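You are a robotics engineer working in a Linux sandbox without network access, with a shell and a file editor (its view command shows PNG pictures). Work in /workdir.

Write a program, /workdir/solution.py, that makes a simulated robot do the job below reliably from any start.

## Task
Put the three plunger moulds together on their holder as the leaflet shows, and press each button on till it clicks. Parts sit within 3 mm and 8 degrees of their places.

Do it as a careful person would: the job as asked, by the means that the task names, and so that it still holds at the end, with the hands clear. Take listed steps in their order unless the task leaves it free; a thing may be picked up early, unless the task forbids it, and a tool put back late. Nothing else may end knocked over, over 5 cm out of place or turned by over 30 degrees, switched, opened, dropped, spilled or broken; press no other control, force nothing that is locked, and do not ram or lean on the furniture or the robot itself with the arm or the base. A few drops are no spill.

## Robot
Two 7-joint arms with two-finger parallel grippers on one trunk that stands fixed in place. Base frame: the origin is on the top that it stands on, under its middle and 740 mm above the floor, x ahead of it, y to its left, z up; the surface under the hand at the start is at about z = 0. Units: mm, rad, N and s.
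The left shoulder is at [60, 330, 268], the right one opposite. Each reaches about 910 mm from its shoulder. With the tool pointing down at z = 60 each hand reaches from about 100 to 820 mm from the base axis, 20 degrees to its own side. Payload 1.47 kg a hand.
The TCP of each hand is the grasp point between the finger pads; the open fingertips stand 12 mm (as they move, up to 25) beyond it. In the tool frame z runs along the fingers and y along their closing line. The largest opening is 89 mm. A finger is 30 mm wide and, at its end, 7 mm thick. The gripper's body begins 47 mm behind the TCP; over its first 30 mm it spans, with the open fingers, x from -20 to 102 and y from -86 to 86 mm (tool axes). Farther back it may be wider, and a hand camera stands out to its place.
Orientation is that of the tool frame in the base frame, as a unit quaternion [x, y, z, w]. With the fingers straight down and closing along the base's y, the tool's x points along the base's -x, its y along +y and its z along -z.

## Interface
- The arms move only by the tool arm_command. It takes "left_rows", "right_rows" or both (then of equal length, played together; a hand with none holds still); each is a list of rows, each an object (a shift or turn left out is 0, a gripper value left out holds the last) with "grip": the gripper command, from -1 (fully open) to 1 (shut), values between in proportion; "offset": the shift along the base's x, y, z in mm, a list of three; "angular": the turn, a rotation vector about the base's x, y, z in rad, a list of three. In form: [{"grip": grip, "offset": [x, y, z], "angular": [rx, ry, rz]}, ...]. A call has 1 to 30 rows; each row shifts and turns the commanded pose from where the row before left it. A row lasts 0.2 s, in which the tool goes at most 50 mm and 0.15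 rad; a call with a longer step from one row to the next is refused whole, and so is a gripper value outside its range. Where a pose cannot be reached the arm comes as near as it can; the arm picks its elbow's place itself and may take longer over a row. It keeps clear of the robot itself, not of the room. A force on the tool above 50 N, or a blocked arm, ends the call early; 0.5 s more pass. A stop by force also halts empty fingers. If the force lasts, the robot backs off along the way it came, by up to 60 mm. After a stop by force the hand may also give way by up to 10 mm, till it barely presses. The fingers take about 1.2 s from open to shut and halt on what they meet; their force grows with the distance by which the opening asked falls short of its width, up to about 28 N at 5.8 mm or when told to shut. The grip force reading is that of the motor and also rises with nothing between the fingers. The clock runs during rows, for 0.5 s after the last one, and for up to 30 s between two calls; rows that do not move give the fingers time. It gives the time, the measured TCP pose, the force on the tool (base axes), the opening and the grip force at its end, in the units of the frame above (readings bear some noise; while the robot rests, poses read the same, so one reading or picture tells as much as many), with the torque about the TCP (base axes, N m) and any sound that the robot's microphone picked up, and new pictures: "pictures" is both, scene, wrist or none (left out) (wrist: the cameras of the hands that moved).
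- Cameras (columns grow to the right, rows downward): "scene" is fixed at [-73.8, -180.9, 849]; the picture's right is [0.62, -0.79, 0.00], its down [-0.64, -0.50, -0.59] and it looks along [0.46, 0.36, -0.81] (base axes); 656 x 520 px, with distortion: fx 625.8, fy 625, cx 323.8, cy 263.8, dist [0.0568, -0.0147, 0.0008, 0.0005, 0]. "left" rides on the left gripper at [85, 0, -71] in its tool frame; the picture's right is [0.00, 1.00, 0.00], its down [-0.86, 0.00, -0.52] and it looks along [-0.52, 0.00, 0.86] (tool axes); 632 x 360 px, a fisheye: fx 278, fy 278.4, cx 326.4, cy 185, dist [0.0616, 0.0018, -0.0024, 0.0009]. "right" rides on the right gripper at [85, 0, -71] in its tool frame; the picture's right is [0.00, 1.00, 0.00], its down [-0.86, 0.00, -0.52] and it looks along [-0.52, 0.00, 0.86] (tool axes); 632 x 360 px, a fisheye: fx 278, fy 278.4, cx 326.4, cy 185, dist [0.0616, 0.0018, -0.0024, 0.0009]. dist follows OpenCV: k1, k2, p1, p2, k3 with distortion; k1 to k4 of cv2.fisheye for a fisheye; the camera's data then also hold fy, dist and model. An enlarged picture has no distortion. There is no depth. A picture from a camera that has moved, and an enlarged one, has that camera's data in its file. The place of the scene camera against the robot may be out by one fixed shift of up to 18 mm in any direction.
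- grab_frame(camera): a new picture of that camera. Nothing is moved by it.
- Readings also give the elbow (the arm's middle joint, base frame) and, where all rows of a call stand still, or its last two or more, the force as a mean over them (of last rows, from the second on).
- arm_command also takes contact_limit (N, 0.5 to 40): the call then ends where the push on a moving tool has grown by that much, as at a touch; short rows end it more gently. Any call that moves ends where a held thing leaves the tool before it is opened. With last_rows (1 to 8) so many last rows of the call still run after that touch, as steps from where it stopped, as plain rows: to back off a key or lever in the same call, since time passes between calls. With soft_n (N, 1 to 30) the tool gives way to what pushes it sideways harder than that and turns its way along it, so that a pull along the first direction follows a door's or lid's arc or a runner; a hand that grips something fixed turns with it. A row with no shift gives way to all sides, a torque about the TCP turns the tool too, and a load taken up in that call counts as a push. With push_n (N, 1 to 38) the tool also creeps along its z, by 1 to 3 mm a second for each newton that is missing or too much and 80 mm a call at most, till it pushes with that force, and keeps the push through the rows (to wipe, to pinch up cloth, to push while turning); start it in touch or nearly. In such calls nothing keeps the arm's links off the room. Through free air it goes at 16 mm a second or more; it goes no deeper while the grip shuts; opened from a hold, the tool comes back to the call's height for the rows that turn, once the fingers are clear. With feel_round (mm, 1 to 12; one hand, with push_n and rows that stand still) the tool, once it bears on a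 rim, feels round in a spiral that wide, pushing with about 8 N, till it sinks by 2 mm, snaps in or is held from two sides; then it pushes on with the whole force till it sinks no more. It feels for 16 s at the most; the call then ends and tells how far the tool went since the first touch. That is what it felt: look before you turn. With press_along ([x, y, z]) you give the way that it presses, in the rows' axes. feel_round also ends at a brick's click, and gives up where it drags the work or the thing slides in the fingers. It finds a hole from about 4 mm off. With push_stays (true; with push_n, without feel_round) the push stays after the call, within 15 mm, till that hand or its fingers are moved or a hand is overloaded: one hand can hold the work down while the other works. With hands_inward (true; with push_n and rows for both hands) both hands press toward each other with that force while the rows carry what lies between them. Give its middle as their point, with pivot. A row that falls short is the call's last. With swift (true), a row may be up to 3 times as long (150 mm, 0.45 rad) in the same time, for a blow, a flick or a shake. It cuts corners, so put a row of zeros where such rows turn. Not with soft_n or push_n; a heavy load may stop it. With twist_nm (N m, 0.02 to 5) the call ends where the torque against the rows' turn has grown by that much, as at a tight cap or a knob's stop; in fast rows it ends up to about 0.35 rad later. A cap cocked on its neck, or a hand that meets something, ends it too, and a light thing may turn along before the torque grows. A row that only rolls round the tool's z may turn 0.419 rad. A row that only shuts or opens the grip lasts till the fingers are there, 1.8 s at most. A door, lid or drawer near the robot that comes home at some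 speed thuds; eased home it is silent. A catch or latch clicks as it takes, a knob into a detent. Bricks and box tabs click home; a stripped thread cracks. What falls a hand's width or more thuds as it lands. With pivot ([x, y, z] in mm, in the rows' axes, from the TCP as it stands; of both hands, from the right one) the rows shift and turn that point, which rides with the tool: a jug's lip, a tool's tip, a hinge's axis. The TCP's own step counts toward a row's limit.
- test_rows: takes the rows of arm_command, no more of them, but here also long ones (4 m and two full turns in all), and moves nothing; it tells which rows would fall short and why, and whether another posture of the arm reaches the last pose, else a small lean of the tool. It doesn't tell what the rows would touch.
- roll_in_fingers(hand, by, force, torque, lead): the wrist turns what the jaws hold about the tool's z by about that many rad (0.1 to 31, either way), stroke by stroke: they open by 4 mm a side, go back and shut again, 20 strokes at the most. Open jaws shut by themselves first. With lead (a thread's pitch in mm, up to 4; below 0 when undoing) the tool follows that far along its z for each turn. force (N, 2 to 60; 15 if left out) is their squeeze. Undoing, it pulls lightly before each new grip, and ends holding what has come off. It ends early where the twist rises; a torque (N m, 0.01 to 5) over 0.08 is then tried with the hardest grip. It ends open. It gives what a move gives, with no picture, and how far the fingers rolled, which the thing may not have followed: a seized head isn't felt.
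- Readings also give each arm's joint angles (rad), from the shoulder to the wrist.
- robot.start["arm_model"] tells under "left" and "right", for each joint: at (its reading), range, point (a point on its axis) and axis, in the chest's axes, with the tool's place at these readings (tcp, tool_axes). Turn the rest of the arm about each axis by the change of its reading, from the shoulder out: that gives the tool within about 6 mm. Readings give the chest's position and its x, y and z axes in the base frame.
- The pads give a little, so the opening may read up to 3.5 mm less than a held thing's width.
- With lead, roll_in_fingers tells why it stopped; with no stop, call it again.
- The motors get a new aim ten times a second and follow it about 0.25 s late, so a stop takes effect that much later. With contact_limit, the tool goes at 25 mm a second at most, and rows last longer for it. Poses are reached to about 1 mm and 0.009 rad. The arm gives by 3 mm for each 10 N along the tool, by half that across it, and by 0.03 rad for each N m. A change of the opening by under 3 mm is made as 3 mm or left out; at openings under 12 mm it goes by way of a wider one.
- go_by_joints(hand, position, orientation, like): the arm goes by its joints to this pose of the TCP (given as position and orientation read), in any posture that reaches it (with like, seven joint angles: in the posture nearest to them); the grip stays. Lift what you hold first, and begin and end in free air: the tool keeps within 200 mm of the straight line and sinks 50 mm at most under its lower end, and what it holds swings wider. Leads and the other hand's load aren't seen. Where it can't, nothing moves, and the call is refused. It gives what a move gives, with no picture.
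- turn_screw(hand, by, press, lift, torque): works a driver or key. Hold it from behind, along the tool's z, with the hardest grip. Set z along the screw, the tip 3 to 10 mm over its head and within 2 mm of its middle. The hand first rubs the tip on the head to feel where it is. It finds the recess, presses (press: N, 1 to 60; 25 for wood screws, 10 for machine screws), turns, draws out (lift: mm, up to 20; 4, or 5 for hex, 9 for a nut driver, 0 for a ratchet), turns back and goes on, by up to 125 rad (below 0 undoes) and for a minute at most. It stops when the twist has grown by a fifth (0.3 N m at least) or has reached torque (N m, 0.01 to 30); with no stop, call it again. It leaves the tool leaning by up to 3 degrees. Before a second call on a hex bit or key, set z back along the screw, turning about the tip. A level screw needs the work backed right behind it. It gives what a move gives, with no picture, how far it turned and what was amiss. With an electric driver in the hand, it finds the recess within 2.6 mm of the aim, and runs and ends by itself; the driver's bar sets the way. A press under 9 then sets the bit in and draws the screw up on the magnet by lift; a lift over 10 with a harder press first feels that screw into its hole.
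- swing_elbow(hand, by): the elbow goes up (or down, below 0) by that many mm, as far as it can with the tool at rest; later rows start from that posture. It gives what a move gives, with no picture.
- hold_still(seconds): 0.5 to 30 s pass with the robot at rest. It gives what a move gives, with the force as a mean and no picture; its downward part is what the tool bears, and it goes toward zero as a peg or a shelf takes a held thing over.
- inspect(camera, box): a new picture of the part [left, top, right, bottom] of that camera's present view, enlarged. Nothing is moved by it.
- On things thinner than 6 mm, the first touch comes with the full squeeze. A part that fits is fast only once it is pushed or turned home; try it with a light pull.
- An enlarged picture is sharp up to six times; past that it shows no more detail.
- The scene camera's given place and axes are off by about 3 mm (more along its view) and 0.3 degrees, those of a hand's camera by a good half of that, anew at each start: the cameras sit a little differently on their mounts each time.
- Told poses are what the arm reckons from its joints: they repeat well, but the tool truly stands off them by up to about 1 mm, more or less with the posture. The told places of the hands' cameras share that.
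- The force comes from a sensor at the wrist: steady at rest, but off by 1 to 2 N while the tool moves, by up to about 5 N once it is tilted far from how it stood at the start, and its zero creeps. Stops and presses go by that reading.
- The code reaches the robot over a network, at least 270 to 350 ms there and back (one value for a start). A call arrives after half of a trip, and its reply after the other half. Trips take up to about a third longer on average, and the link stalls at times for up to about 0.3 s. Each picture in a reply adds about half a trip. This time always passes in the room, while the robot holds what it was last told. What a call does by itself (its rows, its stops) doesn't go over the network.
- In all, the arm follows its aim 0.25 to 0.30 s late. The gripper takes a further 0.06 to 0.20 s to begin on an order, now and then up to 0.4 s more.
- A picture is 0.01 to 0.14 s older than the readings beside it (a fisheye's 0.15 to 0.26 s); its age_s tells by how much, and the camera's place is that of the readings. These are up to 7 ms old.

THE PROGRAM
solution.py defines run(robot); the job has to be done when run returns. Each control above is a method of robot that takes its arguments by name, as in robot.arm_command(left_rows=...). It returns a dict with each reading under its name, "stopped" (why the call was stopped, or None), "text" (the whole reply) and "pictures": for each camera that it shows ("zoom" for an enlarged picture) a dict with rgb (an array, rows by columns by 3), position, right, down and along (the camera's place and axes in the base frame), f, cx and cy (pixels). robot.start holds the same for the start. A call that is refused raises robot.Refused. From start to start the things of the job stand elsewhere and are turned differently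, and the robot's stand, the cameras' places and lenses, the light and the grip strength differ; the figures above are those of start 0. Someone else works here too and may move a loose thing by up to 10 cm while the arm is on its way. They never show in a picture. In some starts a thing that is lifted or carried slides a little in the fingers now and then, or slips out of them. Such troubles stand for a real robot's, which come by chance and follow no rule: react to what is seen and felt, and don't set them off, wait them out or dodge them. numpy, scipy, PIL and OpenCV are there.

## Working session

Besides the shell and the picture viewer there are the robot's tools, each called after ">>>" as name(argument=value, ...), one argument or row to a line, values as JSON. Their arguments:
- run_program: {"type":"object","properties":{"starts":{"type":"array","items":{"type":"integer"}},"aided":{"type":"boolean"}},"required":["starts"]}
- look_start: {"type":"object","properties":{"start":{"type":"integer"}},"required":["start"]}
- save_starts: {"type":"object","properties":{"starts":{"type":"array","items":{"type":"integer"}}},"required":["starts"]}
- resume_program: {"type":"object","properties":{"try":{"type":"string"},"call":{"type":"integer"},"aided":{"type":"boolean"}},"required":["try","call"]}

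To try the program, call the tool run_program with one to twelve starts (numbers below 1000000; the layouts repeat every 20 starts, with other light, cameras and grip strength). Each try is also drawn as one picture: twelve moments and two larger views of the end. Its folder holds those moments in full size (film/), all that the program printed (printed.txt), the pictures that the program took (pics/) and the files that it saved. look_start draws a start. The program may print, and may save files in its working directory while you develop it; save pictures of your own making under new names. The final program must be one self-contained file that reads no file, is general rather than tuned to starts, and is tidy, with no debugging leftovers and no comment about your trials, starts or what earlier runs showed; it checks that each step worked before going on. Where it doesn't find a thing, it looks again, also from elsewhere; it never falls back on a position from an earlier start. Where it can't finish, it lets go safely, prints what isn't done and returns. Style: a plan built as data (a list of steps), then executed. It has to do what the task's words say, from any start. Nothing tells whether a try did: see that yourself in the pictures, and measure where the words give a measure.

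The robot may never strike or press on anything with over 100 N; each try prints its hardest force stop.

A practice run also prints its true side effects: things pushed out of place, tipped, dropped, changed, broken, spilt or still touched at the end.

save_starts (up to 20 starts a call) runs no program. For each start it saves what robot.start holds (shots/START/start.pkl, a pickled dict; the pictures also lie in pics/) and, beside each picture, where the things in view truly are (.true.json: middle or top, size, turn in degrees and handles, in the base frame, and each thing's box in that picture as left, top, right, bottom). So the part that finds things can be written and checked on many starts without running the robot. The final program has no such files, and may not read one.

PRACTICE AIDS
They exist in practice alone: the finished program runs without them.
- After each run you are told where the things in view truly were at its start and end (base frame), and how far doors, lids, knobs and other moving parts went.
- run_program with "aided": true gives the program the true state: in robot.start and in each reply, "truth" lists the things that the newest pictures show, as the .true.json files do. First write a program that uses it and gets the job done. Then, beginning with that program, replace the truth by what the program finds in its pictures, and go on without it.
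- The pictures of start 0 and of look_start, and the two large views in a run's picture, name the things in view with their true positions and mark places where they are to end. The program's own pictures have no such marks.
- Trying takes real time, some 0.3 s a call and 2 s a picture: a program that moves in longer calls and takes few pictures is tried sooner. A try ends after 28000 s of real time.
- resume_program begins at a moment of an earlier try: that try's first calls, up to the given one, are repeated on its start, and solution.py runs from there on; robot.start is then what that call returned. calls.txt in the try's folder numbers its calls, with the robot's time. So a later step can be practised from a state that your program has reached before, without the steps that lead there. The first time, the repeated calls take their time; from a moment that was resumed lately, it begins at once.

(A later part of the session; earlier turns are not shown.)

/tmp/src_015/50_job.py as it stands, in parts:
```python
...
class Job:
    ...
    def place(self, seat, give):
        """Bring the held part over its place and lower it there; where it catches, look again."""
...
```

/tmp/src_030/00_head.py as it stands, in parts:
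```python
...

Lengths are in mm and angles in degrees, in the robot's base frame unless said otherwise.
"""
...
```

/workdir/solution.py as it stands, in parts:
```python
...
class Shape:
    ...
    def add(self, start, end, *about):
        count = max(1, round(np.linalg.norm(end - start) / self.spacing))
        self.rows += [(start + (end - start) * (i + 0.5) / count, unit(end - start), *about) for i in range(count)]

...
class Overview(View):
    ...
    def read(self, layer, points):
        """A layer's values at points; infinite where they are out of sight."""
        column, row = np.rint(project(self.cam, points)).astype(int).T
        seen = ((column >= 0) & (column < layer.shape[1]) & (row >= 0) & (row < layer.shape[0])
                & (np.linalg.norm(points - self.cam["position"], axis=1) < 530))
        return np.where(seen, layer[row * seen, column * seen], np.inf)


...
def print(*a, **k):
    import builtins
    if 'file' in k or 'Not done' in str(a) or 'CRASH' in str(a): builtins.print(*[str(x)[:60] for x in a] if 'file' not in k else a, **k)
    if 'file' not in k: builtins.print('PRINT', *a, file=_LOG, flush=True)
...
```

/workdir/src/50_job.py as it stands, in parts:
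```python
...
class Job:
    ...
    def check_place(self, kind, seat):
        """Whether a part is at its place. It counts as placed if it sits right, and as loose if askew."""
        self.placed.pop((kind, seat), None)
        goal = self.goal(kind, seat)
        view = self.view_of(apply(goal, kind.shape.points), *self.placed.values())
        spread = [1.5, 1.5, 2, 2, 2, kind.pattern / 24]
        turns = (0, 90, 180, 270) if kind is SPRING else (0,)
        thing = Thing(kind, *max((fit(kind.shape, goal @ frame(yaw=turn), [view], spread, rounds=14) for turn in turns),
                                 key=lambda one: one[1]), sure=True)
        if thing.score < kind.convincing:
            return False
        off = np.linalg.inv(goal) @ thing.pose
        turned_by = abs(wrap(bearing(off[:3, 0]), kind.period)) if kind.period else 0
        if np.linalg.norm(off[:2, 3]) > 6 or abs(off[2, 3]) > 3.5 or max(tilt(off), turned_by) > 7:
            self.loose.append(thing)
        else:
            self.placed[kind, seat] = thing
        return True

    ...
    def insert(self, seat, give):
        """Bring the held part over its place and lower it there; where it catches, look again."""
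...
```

```bash
cd /workdir; python - <<'E'
import sys; sys.path.insert(0,'/tmp'); from sub import sub
sub('src/00_head.py','''Lengths are in mm and angles in degrees''','''The plan (make_plan) is a list of steps, each with a test of whether it is done. The left hand's
camera maps the table; every part is then located by fitting its shape to close-ups: before it is
taken, in the fingers, and once more in its place. After a setback the table is mapped anew.

Lengths are in mm and angles in degrees''')
import re
s=open('src/50_job.py').read()
s=s.replace('''for turn in turns),
                                 key=lambda one: one[1]), sure=True)''','''for turn in turns),
                                 key=itemgetter(1)), sure=True)''')
open('src/50_job.py','w').write(s)
E
./build.sh final; python - <<'E'
import ast,re,collections
src=open('/workdir/solution.py').read(); T=ast.parse(src)
words=collections.Counter(re.findall(r'[A-Za-z_]\w*',src))
names=set()
for n in ast.walk(T):
    if isinstance(n,(ast.FunctionDef,ast.ClassDef)): names.add(n.name)
    elif isinstance(n,ast.Name) and isinstance(n.ctx,ast.Store): names.add(n.id)
    elif isinstance(n,ast.Attribute) and isinstance(n.ctx,ast.Store): names.add(n.attr)
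    elif isinstance(n,ast.alias): names.add(n.asname or n.name)
print('once only:',[n for n in names if words[n]==1])
for f in ast.walk(T):
    if isinstance(f,ast.FunctionDef):
        st={n.id for n in ast.walk(f) if isinstance(n,ast.Name) and isinstance(n.ctx,ast.Store)}|{a.arg for a in f.args.args}
        ld={n.id for n in ast.walk(f) if isinstance(n,ast.Name) and isinstance(n.ctx,ast.Load)}
        if st-ld-{'_','self'}: print(f.name,st-ld-{'_','self'})
print('longest line',max(map(len,src.split('\n'))),'over 120:',sum(len(l)>120 for l in src.split('\n')))
E
grep -n -i "open(\|truth\|pickle\|debug\|trial\|print(\|TODO\|start [0-9]" solution.py; grep -n "#" solution.py | grep -v -- "------" | cut -c1-150
```

```text
1287 solution.py
once only: ['run']
longest line 128 over 120: 7
370:def footprint(things):
537:        other &= (beyond(holder) > 14) & ~own_footing(14) & ~footprint(things)
943:        return Relief(self.clutter * ~footprint([without] if without else []), self.holder, others)
1116:        self.clutter *= ~footprint([thing])
1283:            print(f"To {step.what}: {setback}.")
1287:    print("Not done: " + "; ".join(step.what for step in left) + "." if left else "All three moulds are together.")
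173:    rests: list             # the poses in which it may lie after a fall
174:    convincing: float       # least score of its shape in a close-up
175:    hold: float             # height of the fingertips over its underside
176:    level: float            # height of its underside in the finished mould
177:    entry: float            # height of its underside where it first meets the mould
178:    period: float = 0.0     # turn after which it fits its place again; 0 if any turn will do
179:    pattern: float = 0.0    # turn after which it looks the same again
180:    rod: float = 0.0        # thickness of the rod by which it is held, if it has one
302:OWN_BODY = [((60, 330), 52, 400), ((60, -330), 52, 400),        # round pieces: (middle, radius, height)
304:OPAQUE, TRANSLUCENT = 0.65, 0.4         # how unlike the table such things look, at least
305:WHITE = -0.36 - 0.04j                   # the tint of white against the table's
306:HUES = {"green": (70, 120), "yellow": (120, 148), "orange": (148, 178), "pink": (220, 280)}     # as seen from white
338:        # A burnt-out green or blue may truly be as bright as the table's.
517:                colour = "orange"       # which glare turns yellow
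547:        heights[GRID[..., 1] > table_end - 4] = 0.5     # open air: no hindrance, but no place to set things either
580:ABOVE_ALL = 100.0                       # fingertips at this height clear all that stands on the table
581:LENS = np.array([85.0, 0.0, -71.0])     # in the tool frame
784:SPARE = 16.0            # opening beyond a part's width
785:OPEN_FROM = 260.0       # from this x on, the hand can turn freely
787:SLIDES = (0, -9, 9)     # how far along the pads a part may be taken from its best place
899:LOOKOUTS = [(380, 290, -90), (300, 110, -90), (380, -60, -90), (300, -200, -90),        # x, y from the holder, yaw
913:        self.held, self.width = None, 0.0   # the part in the fingers, with its pose in the tool frame
916:        self.letdowns = []                  # places where a part was thought to be but was not got
917:        self.failed = []                    # ways in which a part could not be taken
919:    # moving about
964:    # looking
1026:    # fetching a part
1050:                seen = Thing(seen.kind, pose, 0.8 * score)      # so free a fit flatters
1118:    # putting it down
1181:    # the steps of the plan
```

```bash
cd /workdir && ls && wc -l solution.py && awk 'length>120 {print FILENAME": "FNR": "length}' solution.py && cat build.sh
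```

```text
build.sh
dev
mont.py
pics
runs
shots
solution.py
src
start0
truth.py
1287 solution.py
solution.py: 599: 123
solution.py: 736: 122
solution.py: 861: 128
solution.py: 863: 124
solution.py: 1034: 124
solution.py: 1049: 122
solution.py: 1070: 126
#!/bin/sh
cd /workdir
if [ "$1" = final ]; then cat src/*.py > solution.py; else cat src/*.py dev/spy.py $1 > solution.py; fi
python -c "import ast;ast.parse(open('solution.py').read())" && wc -l solution.py
```

```bash
cd /workdir && sed -n 1,420p solution.py
```

```text
"""Assemble the three plunger moulds on their holder: stamps, cups, springs, buttons.

The plan (make_plan) is a list of steps, each with a test of whether it is done. The left hand's
camera maps the table; every part is then located by fitting its shape to close-ups: before it is
taken, in the fingers, and once more in its place. After a setback the table is mapped anew.

Lengths are in mm and angles in degrees, in the robot's base frame unless said otherwise.
"""
from collections import Counter, namedtuple
from contextlib import suppress
from dataclasses import dataclass
from functools import lru_cache
from itertools import islice
from operator import itemgetter

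import cv2
import numpy as np
from scipy import ndimage
from scipy.spatial.transform import Rotation


# ---------------------------------------------------------------- geometry

UP = np.array([0.0, 0.0, 1.0])


def unit(v):
    return v / (np.linalg.norm(v, axis=-1, keepdims=True) + 1e-12)


def wrap(angle, period=360.0):
    return (angle + period / 2) % period - period / 2


def frame(at=(0, 0, 0), yaw=0.0, pitch=0.0):
    """A rigid pose as a 4x4 matrix: pitched about y, then turned about z."""
    pose = np.eye(4)
    pose[:3, :3] = Rotation.from_euler("yz", [pitch, yaw], degrees=True).as_matrix()
    pose[:3, 3] = at
    return pose


def apply(pose, points):
    return np.asarray(points, float) @ pose[:3, :3].T + pose[:3, 3]


def bearing(v):
    return float(np.degrees(np.arctan2(v[1], v[0])))


def tilt(pose):
    return float(np.degrees(np.arccos(np.clip(pose[2, 2], -1, 1))))


def project(cam, points):
    """The pixels of base-frame points in a picture."""
    rel = np.atleast_2d(points) - cam["position"]
    x, y, z = rel @ cam["right"], rel @ cam["down"], rel @ cam["along"]
    if cam.get("model") == "fisheye":
        r = np.hypot(x, y) + 1e-9
        angle = np.arctan2(r, z)
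        scale = angle * np.polyval([*cam["dist"][::-1], 1], angle ** 2) / r
    else:
        scale = 1 / np.maximum(z, 1e-6)
    return np.stack([cam["f"] * x * scale + cam["cx"],
                     cam.get("fy", cam["f"]) * y * scale + cam["cy"]], axis=-1) - 0.5


# ---------------------------------------------------------------- the parts

ROUND = 48


def turned(sides, profile, shift=0.0, stretch=0.0):
    """Corner rings and face normals of a convex piece; its profile lists (apothem, height)."""
    turn = 2 * np.pi * np.arange(sides) / sides
    out = np.c_[np.cos(turn), np.sin(turn)]
    corner = np.c_[np.cos(turn + np.pi / sides), np.sin(turn + np.pi / sides)] / np.cos(np.pi / sides)
    rings = [np.c_[r * corner + np.sign(corner) * [stretch, 0] + [shift, 0], np.full(sides, z)] for r, z in profile]
    bands = [unit(np.c_[out * (z1 - z0), np.full(sides, r0 - r1)])
             for (r0, z0), (r1, z1) in zip(profile, profile[1:])]
    lid = np.tile(UP, (sides, 1))
    return rings, [-lid, *bands, lid]


def box(xs, ys, zs):
    rings, faces = turned(4, [(1, z) for z in sorted(zs)])
    return [ring * [np.ptp(xs) / 2, np.ptp(ys) / 2, 1] + [np.mean(xs), np.mean(ys), 0] for ring in rings], faces


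def mouth(sides, apothem, height, shift=0.0, facing=UP):
    """The rim of a hole in a level face, as a line with the normals on its two sides."""
    ring = turned(sides, [(apothem, height)], shift)[0][0] + 0.05 * facing
    return [(np.vstack([ring, ring[:1]]), [facing] * sides, [-facing] * sides)]


def coil(inner, outer, wire, turns, height):
    """The four edges of a square wire, wound to the right with its end turns closed."""
    wound = np.linspace(0, turns, 16 * turns + 1)
    out = np.c_[np.cos(2 * np.pi * wound), np.sin(2 * np.pi * wound), 0 * wound]
    rise = np.interp(wound, [0, 1, turns - 1, turns], [0, 1.1 * wire, height - 2.1 * wire, height - wire])
    return [(radius * out + np.outer(rise + above, UP), outward * unit(out[1:] + out[:-1]), [upward * UP] * len(out))
            for radius, outward in ((inner, -1), (outer, 1)) for above, upward in ((0, -1), (wire, 1))]


def hides(solid, eye, points):
    """Which points lie behind a convex solid, given by its faces' normals and offsets."""
    normals, offsets = solid
    at_eye, at_points = normals @ eye - offsets, points @ normals.T - offsets
    crossing = at_eye / (at_eye - at_points + 1e-12)
    enters = np.where(at_eye > 0, np.where(at_points < 0, crossing, 2), 0).max(axis=1)
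    leaves = np.where((at_eye <= 0) & (at_points > 0), crossing, 1).min(axis=1)
    return enters < leaves - 1e-4


class Shape:
    """A body as points along its edges: those of convex solids, and further lines."""

    def __init__(self, solids=(), lines=(), spacing=1.2):
        self.solids, self.spacing, self.rows = [], spacing, []
        self.corners = [np.vstack(corners) for corners, _ in solids]
        for corners, faces in solids:
            for k, ring in enumerate(corners):
                for i in range(len(ring)):
                    below, above = faces[k][i], faces[k + 1][i]
                    self.add(ring[i - 1], ring[i], below, above, below @ above < 0.85, len(self.solids))
                    if k:
                        beside = faces[k][(i + 1) % len(ring)]
                        self.add(corners[k - 1][i], ring[i], below, beside, len(ring) < ROUND, len(self.solids))
            normals = np.vstack(faces)
            self.solids.append((normals, (normals * np.vstack(corners[:1] + corners)).sum(axis=1)))
        for line, faces_a, faces_b in lines:
            for start, end, face_a, face_b in zip(line, line[1:], faces_a, faces_b):
                self.add(start, end, face_a, face_b, True, -1)
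        self.points, self.tangents, self.face_a, self.face_b, self.sharp, self.owner = map(np.array, zip(*self.rows))
        self.radius = np.linalg.norm(self.points[:, :2], axis=1).max()
        self.height = self.points[:, 2].max()

    def add(self, start, end, *about):
        count = max(1, round(np.linalg.norm(end - start) / self.spacing))
        self.rows += [(start + (end - start) * (i + 0.5) / count, unit(end - start), *about) for i in range(count)]

    def outline(self, eye):
        """How plainly each edge point shows from an eye given in the body's frame."""
        front_a = ((eye - self.points) * self.face_a).sum(axis=1) > 0
        front_b = ((eye - self.points) * self.face_b).sum(axis=1) > 0
        weights = np.where(front_a != front_b, 1.0, 0.3 * (front_a & self.sharp))
        for index, solid in enumerate(self.solids):
            others = np.flatnonzero((weights > 0) & (self.owner != index))
            weights[others] *= ~hides(solid, eye, self.points[others] + 0.02 * UP)
        return weights


Seat = namedtuple("Seat", "name sides offset colour")
SEATS = [Seat("round", ROUND, 76.0, "yellow"), Seat("square", 4, 0.0, "pink"), Seat("hexagon", 6, -76.0, "green")]
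HOLDER = Shape([turned(4, [(29.8, 0), (29.8, 10)], stretch=88.2)]
               + [turned(seat.sides, [(22, 10), (22, 15)], seat.offset) for seat in SEATS],
               [line for seat in SEATS for line in mouth(seat.sides, 17, 15, seat.offset)], spacing=2.0)


def resting(shape, lean, core, roll=0.0):
    """A toppled shape's pose on the table, with the point of its axis at height core over the origin."""
    pose = frame(pitch=lean) @ frame(-core * UP, roll)
    return frame(-UP * apply(pose, shape.points)[:, 2].min()) @ pose


@dataclass(frozen=True, eq=False)
class Kind:
    """A sort of part: how it looks, how it is held, and where it sits in its mould."""
    name: str
    colour: str
    shape: Shape
    rests: list             # the poses in which it may lie after a fall
    convincing: float       # least score of its shape in a close-up
    hold: float             # height of the fingertips over its underside
    level: float            # height of its underside in the finished mould
    entry: float            # height of its underside where it first meets the mould
    period: float = 0.0     # turn after which it fits its place again; 0 if any turn will do
    pattern: float = 0.0    # turn after which it looks the same again
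    rod: float = 0.0        # thickness of the rod by which it is held, if it has one


def stamp_for(seat):
    period = 360 / seat.sides * (seat.sides < ROUND)
    shape = Shape([turned(seat.sides, [(14.2, 0), (15, 0.8), (15, 10), (13, 12)]),
                   turned(ROUND, [(4, 12), (4, 62), (2.5, 64)])])
    return Kind(seat.name + " stamp", "white", shape, [resting(shape, 102, 7)], 0.38,
                hold=32.0, level=10.0, entry=15.0, period=period, pattern=period, rod=8.0)


def cup_for(seat):
    period = 360 / seat.sides * (seat.sides < ROUND)
    shape = Shape([turned(seat.sides, [(18.7, 0), (18.7, 25)]), turned(ROUND, [(9.05, 25), (9.05, 30)])],
                  mouth(ROUND, 4.75, 30) + mouth(seat.sides, 16.9, 0, facing=-UP))
    return Kind(seat.name + " cup", seat.colour, shape, [resting(shape, lean, 13) for lean in (90, 180)],
                0.48 if period else 0.56, hold=8.0, level=15.0, entry=74.0, period=period, pattern=period)


def spring():
    shape = Shape(lines=coil(6.02, 6.74, 1.05, 8, 20), spacing=2.5)
    return Kind("spring", "steel", shape, [resting(shape, 90, 10, roll) for roll in (0, 180)], 0.41,
                hold=6.0, level=45.0, entry=74.0, pattern=360.0)


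def button():
    shape = Shape([turned(ROUND, [(8.35, 0), (11.3, 7.2), (11.75, 12.25), (10.7, 15.7)])],
                  mouth(ROUND, 5.6, 0, facing=-UP))
    return Kind("button", "orange", shape, [resting(shape, lean, 9) for lean in (65, 88, 180)], 0.7,
                hold=4.0, level=66.0, entry=74.0)


STAMPS = {seat: stamp_for(seat) for seat in SEATS}
CUPS = {seat: cup_for(seat) for seat in SEATS}
SPRING, BUTTON = spring(), button()
KINDS = [*STAMPS.values(), *CUPS.values(), SPRING, BUTTON]


# ---------------------------------------------------------------- fitting shapes to pictures

class View:
    """A picture with its edges, and the bodies (shape, pose) known to stand before the camera."""

    def __init__(self, cam, screens=()):
        self.cam, self.screens = cam, list(screens)
        self.log = np.log(cam["rgb"].astype(np.float32) + 12)
        smooth = cv2.GaussianBlur(self.log, (0, 0), 1.0)
        grey = smooth.mean(axis=2, keepdims=True)
        layers = np.dstack([grey, 1.5 * (smooth - grey)])
        gx, gy = (cv2.Sobel(layers, cv2.CV_32F, *order) / 8 for order in ((1, 0), (0, 1)))
        field = np.dstack([(gx * gx - gy * gy).sum(axis=2), 2 * (gx * gy).sum(axis=2)])
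        power = np.linalg.norm(field, axis=2)
        self.fields = {0: field / (0.03 ** 2 + cv2.dilate(power, np.ones((5, 5))))[..., None]}

    def edges(self, blur):
        """Edge strength by doubled direction, spread over about so many pixels."""
        level = int(np.clip(round(2 * np.log2(max(blur, 1.0))), 0, 10))
        if level not in self.fields:
            self.fields[level] = cv2.GaussianBlur(self.fields[0], (0, 0), 2 ** (level / 2))
        return self.fields[level]

    def shows(self, points):
        pixels = project(self.cam, points)
        seen = ((pixels > 3) & (pixels < np.array(self.log.shape[1::-1]) - 4)).all(axis=1)
        for shape, pose in self.screens:
            back = np.linalg.inv(pose)
            for solid in shape.solids:
                seen[seen] = ~hides(solid, apply(back, self.cam["position"]), apply(back, points[seen]))
        return seen

    def match(self, shape, pose, axes, steps, slack):
        """How well the shape's edges lie on the picture's after each small step, and their number."""
        weights = shape.outline(apply(np.linalg.inv(pose), self.cam["position"]))
        shown = np.flatnonzero(weights)
        shown = shown[self.shows(apply(pose, shape.points[shown]))]
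        if len(shown) < 10:
            return np.zeros(len(steps)), 0
        points = apply(pose, shape.points[shown])
        pixels = project(self.cam, points)
        along = unit(project(self.cam, points + 0.05 * shape.tangents[shown] @ pose[:3, :3].T) - pixels)
        rates = np.array([project(self.cam, apply(nudge(axes, 0.1 * step), points)) - pixels for step in np.eye(6)])
        shifts = np.tensordot(steps.astype(np.float32), 10 * rates.astype(np.float32), 1)
        scale = self.cam["f"] / np.linalg.norm(points.mean(axis=0) - self.cam["position"])
        blur = np.hypot(slack * scale, 0.25 * np.sqrt(2 * np.mean(shifts ** 2)))
        found = cv2.remap(self.edges(blur), pixels.astype(np.float32) + shifts, None, cv2.INTER_LINEAR)
        across = np.c_[along[:, 1] ** 2 - along[:, 0] ** 2, -2 * along[:, 0] * along[:, 1]] * weights[shown, None]
        return np.einsum("spk,pk->s", found, across) * max(1.0, blur) / weights[shown].sum(), len(shown)


def nudge(axes, step):
    """The motion by a step (shift, then turn in degrees) along and about the given axes."""
    motion = frame(step[:3])
    motion[:3, :3] = Rotation.from_rotvec(step[3:], degrees=True).as_matrix()
    return axes @ motion @ np.linalg.inv(axes)


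def agreement(shape, pose, views, axes=np.eye(4), steps=np.zeros((1, 6)), slack=0.25):
    scores, counts = zip(*(view.match(shape, pose, axes, steps, slack) for view in views))
    return np.dot(counts, scores) / max(sum(counts), 1)


def fit(shape, pose, views, spread, axes=None, rounds=10, slack=0.25):
    """The best pose near a guess, and its score; spread gives the doubt along and about the axes."""
    axes = frame(apply(pose, [0, 0, shape.height / 2])) if axes is None else axes
    random = np.random.default_rng(0)
    mean, cloud = np.zeros(6), np.diag(spread).astype(float)
    for _ in range(rounds):
        steps = random.standard_normal((400, len(cloud))) @ cloud
        scores = agreement(shape, nudge(axes, mean) @ pose, views, axes, steps, slack)
        scores *= 1 - 0.01 * (((mean + steps) / np.maximum(spread, 1e-6)) ** 2).sum(axis=1)
        best = steps[np.argsort(-scores)[:30]]
        cloud = 1.15 * (best - 0.5 * best.mean(axis=0)) / np.sqrt(len(best))
        mean += best.mean(axis=0)
    pose = nudge(axes, mean) @ pose
    return pose, float(agreement(shape, pose, views, slack=slack)[0])


# ---------------------------------------------------------------- mapping the table

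CELL = 2.0
CORNER = np.array([-80.0, -560.0])
GRID = CORNER + CELL * np.moveaxis(np.indices((400, 670)), 0, -1)
OWN_BODY = [((60, 330), 52, 400), ((60, -330), 52, 400),        # round pieces: (middle, radius, height)
            ((0, 0), 49, 52), ((54, 7), 21, 108), ((54, -7), 21, 108), ((20, 0), 28, 108), ((0, 0), 17, 400)]
OPAQUE, TRANSLUCENT = 0.65, 0.4         # how unlike the table such things look, at least
WHITE = -0.36 - 0.04j                   # the tint of white against the table's
HUES = {"green": (70, 120), "yellow": (120, 148), "orange": (148, 178), "pink": (220, 280)}     # as seen from white


def cells(points):
    index = np.rint((np.asarray(points)[..., :2] - CORNER) / CELL).astype(int)
    return tuple(np.moveaxis(np.clip(index, 0, np.array(GRID.shape[:2]) - 1), -1, 0))


def lifted(flat, height):
    return np.c_[flat.reshape(-1, 2), np.full(flat.size // 2, height)]


def disc(radius):
    return cv2.getStructuringElement(cv2.MORPH_ELLIPSE, (2 * round(radius / CELL) + 1,) * 2)


def tint_of(log):
    """A colour without its brightness, as a complex number."""
    red, green, blue = np.moveaxis(log, -1, 0)
    return (blue - red) + 1j * (2 * green - red - blue)


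class Overview(View):
    """A wide picture that knows where it shows the bare blue table."""

    def __init__(self, cam, screens=()):
        super().__init__(cam, screens)
        log = cv2.GaussianBlur(self.log, (0, 0), 0.7)
        over_red, burnt = log - log[..., :1], log > np.log(260)
        self.glare = burnt.any(axis=2)
        bluest = over_red[..., 2] > np.percentile(over_red[..., 2], 90) - 0.14
        table = np.median(over_red[bluest & (log[..., 1] > 4.2) & ~self.glare], axis=0)
        # A burnt-out green or blue may truly be as bright as the table's.
        self.tint = tint_of(np.where(burnt & ~burnt[..., :1], np.maximum(over_red, table), over_red))
        self.odd = np.abs(self.tint - tint_of(table)) / 0.28
        for shape, pose in self.screens:
            for corners in shape.corners:
                cv2.fillConvexPoly(self.odd, cv2.convexHull(project(cam, apply(pose, corners)).astype(np.int32)), 9.0)
        grey = cv2.cvtColor(cam["rgb"], cv2.COLOR_RGB2GRAY)
        speckle = np.abs(np.log((grey + 12.0) / (cv2.medianBlur(grey, 21) + 12.0)))
        self.busy = cv2.dilate(self.odd + 3 * cv2.GaussianBlur(speckle, (0, 0), 1.2), np.ones((2, 2)))

    def read(self, layer, points):
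        """A layer's values at points; infinite where they are out of sight."""
        column, row = np.rint(project(self.cam, points)).astype(int).T
        seen = ((column >= 0) & (column < layer.shape[1]) & (row >= 0) & (row < layer.shape[0])
                & (np.linalg.norm(points - self.cam["position"], axis=1) < 530))
        return np.where(seen, layer[row * seen, column * seen], np.inf)


def within(middle, radius):
    return np.linalg.norm(GRID - np.asarray(middle)[:2], axis=2) < radius


def own_footing(margin):
    return np.any([within(middle, radius + margin) for middle, radius, _ in OWN_BODY[:3]], axis=0)


def beyond(holder):
    """How far each cell lies outside the holder."""
    local = np.abs(apply(np.linalg.inv(holder), lifted(GRID, 0))) - HOLDER.points.max(axis=0)
    return local[:, :2].max(axis=1).reshape(GRID.shape[:2])


def footprint(things):
    """The cells under and close around some things."""
    under = np.zeros(GRID.shape[:2], np.uint8)
    for thing in things:
        cv2.fillConvexPoly(under, cv2.convexHull(np.column_stack(cells(thing.points)[::-1]).astype(np.int32)), 1)
    return cv2.dilate(under, disc(10)) > 0


def filled(mask, most):
    """A mask without its holes of fewer than so many cells."""
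    holes, _ = ndimage.label(~mask)
    return np.bincount(holes.ravel())[holes] * ~mask < most


def bulk(mask, radius, margin):
    """What of a mask is broad enough to hold a disc, with a margin around it."""
    core = ndimage.distance_transform_edt(mask) * CELL >= radius
    return ndimage.distance_transform_edt(~core) * CELL < radius + margin


def carve(views, layer, flat, height):
    """How unlike the table a place looks in the view that shows it barest."""
    points = lifted(flat, height)
    return np.min([view.read(getattr(view, layer), points) for view in views], axis=0).reshape(flat.shape[:-1])


def colour_at(views, place, radius):
    """The colour of most of a patch, judged against the table around it."""
    patch, around = lifted(GRID[within(place, radius)], 8.0), lifted(GRID[within(place, 45)], 0.0)
    tints = [[]]
    for view in views:
        bare = around[view.read(view.odd, around) < 1]
        if len(bare):
            tints.append(view.read(view.tint, patch) - view.read(view.tint, bare).mean() - WHITE)
    tints = np.concatenate(tints)
    hue, pale = np.angle(tints, deg=True) % 360, np.abs(tints) < 0.25
    votes = {name: np.sum((hue > low) & (hue < high) & ~pale) for name, (low, high) in HUES.items()}
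    votes["white"] = 0.6 * pale.sum()
    return max(votes, key=votes.get) if max(votes.values()) > 0.2 * len(tints) else None


def nearest(views, at, count):
    """The views that show a place from closest by and with the least glare."""
    def fault(view):
        return np.linalg.norm(view.cam["position"] - at) * (1 + 0.7 * np.mean(view.read(view.glare, around) > 0))

    around = lifted(GRID[within(at, 15)], at[2])
    return sorted((view for view in views if view.shows(around).all()), key=fault)[:count]


@dataclass(eq=False)
```

```bash
cd /workdir && sed -n 420,860p solution.py
```

```text
@dataclass(eq=False)
class Thing:
    kind: Kind
    pose: np.ndarray
    score: float = 0.0
    sure: bool = False

    @property
    def points(self):
        return apply(self.pose, self.kind.shape.points)

    @property
    def middle(self):
        return apply(self.pose, UP * self.kind.shape.height / 2)

    @property
    def lean(self):
        """How far it is from standing. A spring stands on either end."""
        return abs(wrap(tilt(self.pose), 180 if self.kind is SPRING else 360))

    @property
    def upright(self):
        return tilt(self.pose) < 25

    @property
    def likely(self):
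        return self.sure or self.score > (0.45 if self.kind is SPRING else 0.3)

    @property
    def convincing(self):
        """A spring shows less plainly on its side."""
        return self.score > self.kind.convincing * (0.7 if self.kind is SPRING and not self.upright else 1)

    def merit(self):
        """Its score, raised if it is upside down: by its outline alone that would pass for upright."""
        return self.score * (1.2 if tilt(self.pose) > 150 else 1)

    def moved(self, motion):
        return Thing(self.kind, motion @ self.pose)


def recognise(kinds, at, views, toppled=False):
    """The kind and pose that best explain what stands, or lies, at a place."""
    found = []
    for kind in kinds:
        for rest in kind.rests if toppled else [np.eye(4)]:
            pattern = kind.pattern if abs(rest[2, 2]) > 0.9 else 360
            for yaw in np.arange(0, pattern or 1, 30):
                spread = [4, 4, 1, 0, 0, 12 * bool(pattern)]
                found.append(Thing(kind, *fit(kind.shape, frame([*at[:2], 0], yaw) @ rest, views, spread)))
    return max(found, key=Thing.merit)


def peaks(values, allowed, apart):
    """The allowed places where a map is highest of all around, highest first."""
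    top = allowed & (values == cv2.dilate(values, disc(apart)))
    chosen = []
    for place in GRID[top][np.argsort(-values[top])]:
        if all(np.linalg.norm(place - other) > apart for other in chosen):
            chosen.append(place)
    return chosen


class Chart:
    """What a set of wide pictures tells of the table: what stands on it, and how high."""

    def __init__(self, views):
        self.views = views
        odd = carve(views, "odd", GRID, 5.0)
        self.covered, self.veiled = filled(odd > OPAQUE, 60), filled(odd > TRANSLUCENT, 300)
        self.depth = ndimage.distance_transform_edt(self.covered) * CELL

    def holder(self):
        """The holder's pose, from the one patch of its size; None if there is no such patch."""
        patches, count = ndimage.label(self.depth > 18)
        found = []
        for index in range(1, count + 1):
            middle, sides, angle = cv2.minAreaRect(GRID[patches == index].astype(np.float32))
            if 170 < max(sides) < 260 and min(sides) < 70:
                views = nearest(self.views, [*middle, 10], 4)
                yaw = angle + 90 * (sides[1] > sides[0])
                found += [fit(HOLDER, frame([*middle, 0], yaw + turn), views, [3, 5, 1, 0, 0, 2]) for turn in (0, 180)]
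        return max(found, key=itemgetter(1))[0] if found else None

    def things(self, holder):
        """Everything that may be a part, as the kind that it is most like."""
        on_table = within(holder[:3, 3], 450) & (beyond(holder) > 3) & ~bulk(self.covered, 40, 5)
        on_table &= (GRID[..., 0] > -36) & ~own_footing(8)
        return self.solid_things(on_table) + self.springs(on_table)

    def solid_things(self, on_table):
        found = []
        depth = ndimage.gaussian_filter(ndimage.distance_transform_edt(self.covered & on_table) * CELL, 1.0)
        for place in peaks(depth, (depth > 4.5) & (self.depth < 26), 14):
            views = nearest(self.views, [*place, 10], 2)
            colour = colour_at(views, place, 0.8 * depth[cells(place)])
            if colour == "yellow" and recognise([BUTTON], place, views).score > 0.62:
                colour = "orange"       # which glare turns yellow
            if colour:
                thing = recognise([kind for kind in KINDS if kind.colour == colour], place, views)
                found.append(thing if thing.likely else Thing(thing.kind, frame([*place, 0]), thing.score))
        return found

    def springs(self, on_table):
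        """A spring is too fine for its shape to show: it is a small speckled spot with bare table around."""
        busy = np.minimum(carve(self.views, "busy", GRID, 8.0), 1.6)
        bulky = bulk(self.covered, 10, 4) | bulk(self.veiled, 16, 4)
        fine = ndimage.gaussian_filter(busy * ~bulky, 1.3)
        found = []
        for place in peaks(fine, on_table & (fine > 0.85), 14):
            alone = np.mean(busy[within(place, 24) & ~within(place, 15)] < 0.7)
            found.append(Thing(SPRING, frame([*place, 0]), alone ** 2 * (fine[cells(place)] - 0.7)))
        return found

    def clutter(self, holder, things):
        """How high all but the given things may stand. What is broad, like a leaflet, slopes back."""
        other = cv2.morphologyEx(self.veiled.astype(np.uint8), cv2.MORPH_OPEN, disc(4)) > 0
        other &= (beyond(holder) > 14) & ~own_footing(14) & ~footprint(things)
        broad = bulk(self.covered, 50, 22)
        foot = np.maximum.accumulate(np.where(bulk(self.covered, 18, 2), CORNER[0], GRID[..., 0]), axis=0)
        limit = np.where(broad, 15 + 1.5 * (GRID[..., 0] - foot), 95)
        heights = np.zeros(other.shape, np.float32)
        for height in np.arange(10.0, 271.0, 10.0):
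            heights[other] = height
            other &= limit > height
            other[other] = carve(self.views, "odd", GRID[other], height) > TRANSLUCENT
        table_end = GRID[0, (~self.veiled).sum(axis=0) > 50, 1].max()
        heights[GRID[..., 1] > table_end - 4] = 0.5     # open air: no hindrance, but no place to set things either
        return cv2.morphologyEx(heights, cv2.MORPH_CLOSE, disc(14))


class Relief:
    """The heights of all that the hand must keep off, widened by various margins."""
    MARGINS = (18, 12, 8, 4, 2)

    def __init__(self, clutter, holder, things):
        heights = np.maximum(clutter, HOLDER.height * (beyond(holder) < 0))
        for middle, radius, height in OWN_BODY:
            heights[within(middle, radius)] = height
        for thing in things:
            np.maximum.at(heights, cells(thing.points), thing.points[:, 2])
        self.wide = {margin: cv2.dilate(heights, disc(margin)) for margin in self.MARGINS}

    def depth(self, points, margin):
        """How far the points would have to rise to be clear."""
        return float((self.wide[margin][cells(points)] - points[:, 2]).max())

    def room(self, points):
        return next((margin for margin in self.MARGINS if self.depth(points, margin) < -1), 0)

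    def bare_spots(self, near):
        """The roomiest bare places close to a point."""
        room = ndimage.distance_transform_edt(self.wide[4] == 0) * CELL * (within(near, 280) & (GRID[..., 0] > 200))
        return peaks(room, room > 30, 50)[:6]


# ---------------------------------------------------------------- the arms

FULL_OPEN = 88.8
ROWS_PER_CALL = 30
ABOVE_ALL = 100.0                       # fingertips at this height clear all that stands on the table
LENS = np.array([85.0, 0.0, -71.0])     # in the tool frame
OPEN_FINGERS = Shape([box((-14.6, 14.6), (45 * side, 53.4 * side), (-26.2, 11.5)) for side in (1, -1)])


def fingertip(opening):
    """How far the fingertips stand beyond the TCP."""
    return np.sqrt(55 ** 2 - (opening / 2 - 9) ** 2) - 29.9


def finger_boxes(opening):
    tip, inner = fingertip(opening), opening / 2
    return [((-15, 15), (side * inner, side * (inner + thick)), (tip - back, tip - front))
            for side in (1, -1) for thick, front, back in ((8, 0, 8), (12, 8, 34), (24, 34, 48), (42, 48, 88))]


@lru_cache(maxsize=None)
def fingers(opening):
    """The fingers as a screen before the camera, taken a little large."""
    return Shape([box(*((min(span) - 1, max(span) + 1) for span in spans)) for spans in finger_boxes(opening)], spacing=50)


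@lru_cache(maxsize=None)
def hand_points(opening):
    """Points throughout the fingers, the body, the camera and the wrist, in the tool frame."""
    boxes = finger_boxes(opening) + [((-20, 102), (-40, 40), (-77, -40))]
    hand = [np.stack(np.meshgrid(*(np.linspace(*span, 2 + int(np.ptp(span) / 8)) for span in spans)), -1).reshape(-1, 3)
            for spans in boxes]
    wrist, _ = turned(24, [(40 if back < 150 else 50, -back) for back in range(85, 300, 12)])
    return np.vstack(hand + wrist)


class Way(namedtuple("Way", "at yaw pitch", defaults=[0.0])):
    """A pose of the tool. At yaw 0 its camera stands toward -x; pitch raises the camera."""

    @classmethod
    def of(cls, pose, near):
        """The way closest to a pose, its yaw within half a turn of near."""
        yaw = near + wrap(bearing(pose[:3, 1]) - 90 - near)
        along = frame(yaw=-yaw)[:3, :3] @ pose[:3, 2]
        return cls(pose[:3, 3].copy(), yaw, np.degrees(np.arctan2(-along[0], -along[2])))

    @property
    def pose(self):
        return frame(self.at, self.yaw, self.pitch + 180)

    def shifted(self, by):
        return self._replace(at=np.asarray(self.at) + by)

    def at_height(self, height):
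        return self._replace(at=np.array([*self.at[:2], height]))

    def with_tips_at(self, height, opening):
        """This way moved up or down until the fingertips stand at a height."""
        return self.shifted(UP * (height - apply(self.pose, hand_points(round(opening)))[:, 2].min()))

    def toward(self, other, share):
        return Way(*(np.add(a, share * np.subtract(b, a)) for a, b in zip(self, other)))

    def steps_to(self, other, step, turn_step):
        turn = np.hypot(other.yaw - self.yaw, other.pitch - self.pitch)
        count = int(max(np.linalg.norm(np.subtract(other.at, self.at)) / step, turn / turn_step)) + 1
        return [self.toward(other, (i + 1) / count) for i in range(count)]


class Arm:
    """One arm with its gripper and camera. It keeps track of the pose that it was told."""

    def __init__(self, robot, name):
        self.robot, self.name, self.reply, self.heard = robot, name, robot.start, ""
        model = robot.start["arm_model"][name]
        self.base = np.array(model["point"][0][:2])
        self.aim = self.pose
        self.first_cam, self.first_pose, self.lens_error = robot.start["pictures"][name], self.pose, np.zeros(3)
        self.roll_sense = np.sign(model["axis"][6][2])
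        self.calibrate()

    def reading(self, what):
        return self.reply[self.name + "_" + what]

    @property
    def pose(self):
        pose = frame(self.reading("position"))
        pose[:3, :3] = Rotation.from_quat(self.reading("orientation")).as_matrix()
        return pose

    @property
    def way(self):
        roll = self.roll_sense * np.degrees(self.reading("joint angles")[6])
        return Way.of(self.aim, self.easy_yaw(self.aim[:3, 3]) + roll)

    @property
    def push(self):
        return self.reading("contact_force")[2]

    @property
    def laden(self):
        return self.reading("grip_width") > 2.5 and self.reading("gripper_force") > 10

    @property
    def snapped(self):
        return "snap" in self.heard or "click" in self.heard

    def easy_yaw(self, at):
        """The yaw at which the wrist stands in the middle of its range."""
        return bearing(np.asarray(at)[:2] - self.base) - 180

    def strain(self, way):
        """A rough cost of a way, which grows toward the ends of the arm's range."""
        wrist = apply(way.pose, [0, 0, -280])
        out = np.linalg.norm(wrist[:2] - self.base)
        return (abs(way.yaw - self.easy_yaw(wrist)) / 140) ** 6 + max(0, 275 - out, out - 690) / 10

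    def rows(self, ways, step, turn_step):
        rows, pose, last = [], self.aim, self.way
        for way in ways:
            for between in last.steps_to(way, step, turn_step):
                ahead = between.pose
                turn = Rotation.from_matrix(ahead[:3, :3] @ pose[:3, :3].T).as_rotvec()
                rows.append({"offset": (ahead - pose)[:3, 3].tolist(), "angular": turn.tolist()})
                pose = ahead
            last = way
        return rows

    def can_go(self, ways, opening):
        rows = self.rows(ways, 500, 100)
        rows[0]["grip"] = 1 - 2 * opening / FULL_OPEN
        try:
            return "would fall short" not in self.robot.test_rows(**{self.name + "_rows": rows})["text"]
        except self.robot.Refused:
            return False

    def call(self, control, **arguments):
        reply = getattr(self.robot, control)(**arguments)
        self.heard += str(reply.get("heard", ""))
        return reply

    def command(self, rows, **options):
        """Play rows; true unless something stopped them."""
        self.reply = self.call("arm_command", **{self.name + "_rows": rows}, **options)
        for row in rows:
            self.aim[:3, 3] += row.get("offset", 0)
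            self.aim[:3, :3] = Rotation.from_rotvec(row.get("angular", [0, 0, 0])).as_matrix() @ self.aim[:3, :3]
        if self.reply["stopped"]:
            self.aim = self.pose
        return not self.reply["stopped"]

    def go(self, *ways, step=45.0, opening=None, **options):
        """Pass through the ways; true if the tool stands at the last one."""
        for _ in range(2):
            rows = self.rows(ways, step, 8.0)
            if opening is not None:
                rows[0]["grip"] = 1 - 2 * opening / FULL_OPEN
            if not all(self.command(rows[i:i + ROWS_PER_CALL], **options) for i in range(0, len(rows), ROWS_PER_CALL)):
                return False
            off = np.linalg.inv(self.aim) @ self.pose
            if self.push > 3 or np.linalg.norm(off[:3, 3]) < 2.5 and Rotation.from_matrix(off[:3, :3]).magnitude() < 0.04:
                return True
            self.aim, ways = self.pose, ways[-1:]
        return False

    def lift_clear(self):
        clear = self.way.with_tips_at(ABOVE_ALL, self.reading("grip_width"))
        if self.way.at[2] < clear.at[2] - 3:
            self.go(clear, step=20)

    def press(self, most):
        """Press down in short steps until a snap is heard or the push is too great; then ease off."""
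        self.heard = ""
        for _ in range(16):
            if not self.command([{"offset": [0, 0, -1.5]}]) or self.snapped or self.push > most:
                break
        self.go(Way.of(self.pose, self.way.yaw).shifted(0.5 * UP), step=3)

    def set_jaws(self, opening):
        self.command([{"grip": 1 - 2 * opening / FULL_OPEN}])

    def picture(self):
        return self.corrected(self.call("grab_frame", camera=self.name)["pictures"][self.name])

    def close_up(self, points):
        """An enlarged picture of what lies about some points."""
        pixels = project(self.first_cam, apply(self.first_pose @ np.linalg.inv(self.pose), points))
        limit = np.array(self.first_cam["rgb"].shape[1::-1])
        side = np.clip(np.ptp(pixels, axis=0).max() + 36, 110, limit.min())
        corner = np.clip((pixels.min(axis=0) + pixels.max(axis=0) - side) / 2, 0, limit - side)
        reply = self.call("inspect", camera=self.name, box=[int(v) for v in (*corner, *(corner + side))])
        return self.corrected(reply["pictures"]["zoom"])

    def corrected(self, cam):
        return {**cam, "position": np.asarray(cam["position"]) - self.pose[:3, :3] @ self.lens_error}

    def screen(self):
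        return fingers(round(self.reading("grip_width"))), self.pose

    def calibrate(self):
        """Learn how the camera sits on its mount from where it shows the open fingers."""
        pose, score = fit(OPEN_FINGERS, self.pose, [View(self.first_cam)], [2, 2, 3, 0, 0, 0], self.pose)
        if score > 0.35:
            self.lens_error = (np.linalg.inv(self.pose) @ pose)[:3, 3]


# ---------------------------------------------------------------- planning grasps and routes

SPARE = 16.0            # opening beyond a part's width
OPEN_FROM = 260.0       # from this x on, the hand can turn freely
PITCHES = (0, 15, 30, 45, -15, -25)
SLIDES = (0, -9, 9)     # how far along the pads a part may be taken from its best place

Grasp = namedtuple("Grasp", "price width take give aside")


def closings(thing):
    """The yaws at which the fingers can close on a thing, each with its width there."""
    kind = thing.kind
    if abs(thing.pose[2, 2]) > 0.8:
        yaws = bearing(thing.pose[:3, 0]) + 90 + np.arange(0, 360, 15 if kind.rod or not kind.period else kind.period)
    else:
        yaws = bearing(thing.pose[:3, 2]) + np.arange(0, 360, 180 if kind.rod else 90)
    return [(yaw, round(kind.rod or np.ptp(thing.points @ frame(yaw=yaw)[:3, 1]), 1)) for yaw in yaws]


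def grip_on(thing, yaw, pitch, slide, width):
    """The way that has a thing between the pads."""
    way, tip = Way(np.zeros(3), yaw, pitch), fingertip(width)
    pad = apply(way.pose, [np.clip(slide - pitch / 3, -15, 15), 0, tip])
    pad[2] = apply(way.pose, [[-15, 0, tip], [15, 0, tip]])[:, 2].min()
    waist = apply(thing.pose, UP * (thing.kind.hold + 5))
    waist[2] = waist[2] - 5 if thing.upright else 2.2
    return way.shifted(waist - pad)


def way_onto(goal, held, yaw):
    """The way nearest to a yaw that sets a held thing on its goal."""
    back, period = np.linalg.inv(held.pose), held.kind.period
    off = yaw - Way.of(goal @ back, yaw).yaw
    way = Way.of(goal @ frame(yaw=off - wrap(off, period) if period else off) @ back, yaw)
    return way.shifted(goal[:3, 3] - (way.pose @ held.pose)[:3, 3])


def steps_out(way):
    """The ways from one to where the hand can turn freely: away from the robot's body, and nearly upright."""
    ways = [way]
    if way.at[0] < OPEN_FROM:
        ways.append(way.shifted([OPEN_FROM - way.at[0], 0, 0]))
    if way.pitch > 35:
        ways.append(ways[-1]._replace(pitch=15.0))
    return ways


def route(relief, start, end, points, clearance=10):
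    """Ways from start to end, high enough for the given points of the tool frame; none if blocked."""
    near = np.linalg.norm((end.at - start.at)[:2]) < 25 and abs(end.yaw - start.yaw) < 20
    corners = [start, end] if near else steps_out(start) + steps_out(end)[::-1]
    passed = [way for one, other in zip(corners, corners[1:]) for way in [one, *one.steps_to(other, 8, 5)]]
    for margin in (12, 4, 2):
        height = max(way.at[2] + relief.depth(apply(way.pose, points), margin) + clearance for way in passed)
        if height < 340:
            return [way.at_height(max(height, start.at[2], end.at[2])) for way in corners] + [end]
    return []


class Planner:
    """Prices one arm's ways to take and to give a thing, by the room for its hand and by its strain."""

    def __init__(self, arm, relief):
        self.arm, self.relief = arm, relief

    def cost(self, way, width):
        room = self.relief.room(apply(way.pose, hand_points(width + SPARE)))
        return self.arm.strain(way) + (12 / room - 0.6 if room else np.inf)

    def yaws_at(self, at):
        return self.arm.easy_yaw(at) + np.arange(-135, 136, 30)

    def takes(self, thing, failed):
        """The ways to take a thing, as (price, width, way)."""
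        easy = self.arm.easy_yaw(thing.middle)
        for yaw, width in closings(thing):
            for pitch in PITCHES if thing.upright else (*PITCHES, 60):
                ways = {slide: grip_on(thing, easy + wrap(yaw - easy), pitch, slide, width) for slide in SLIDES}
```

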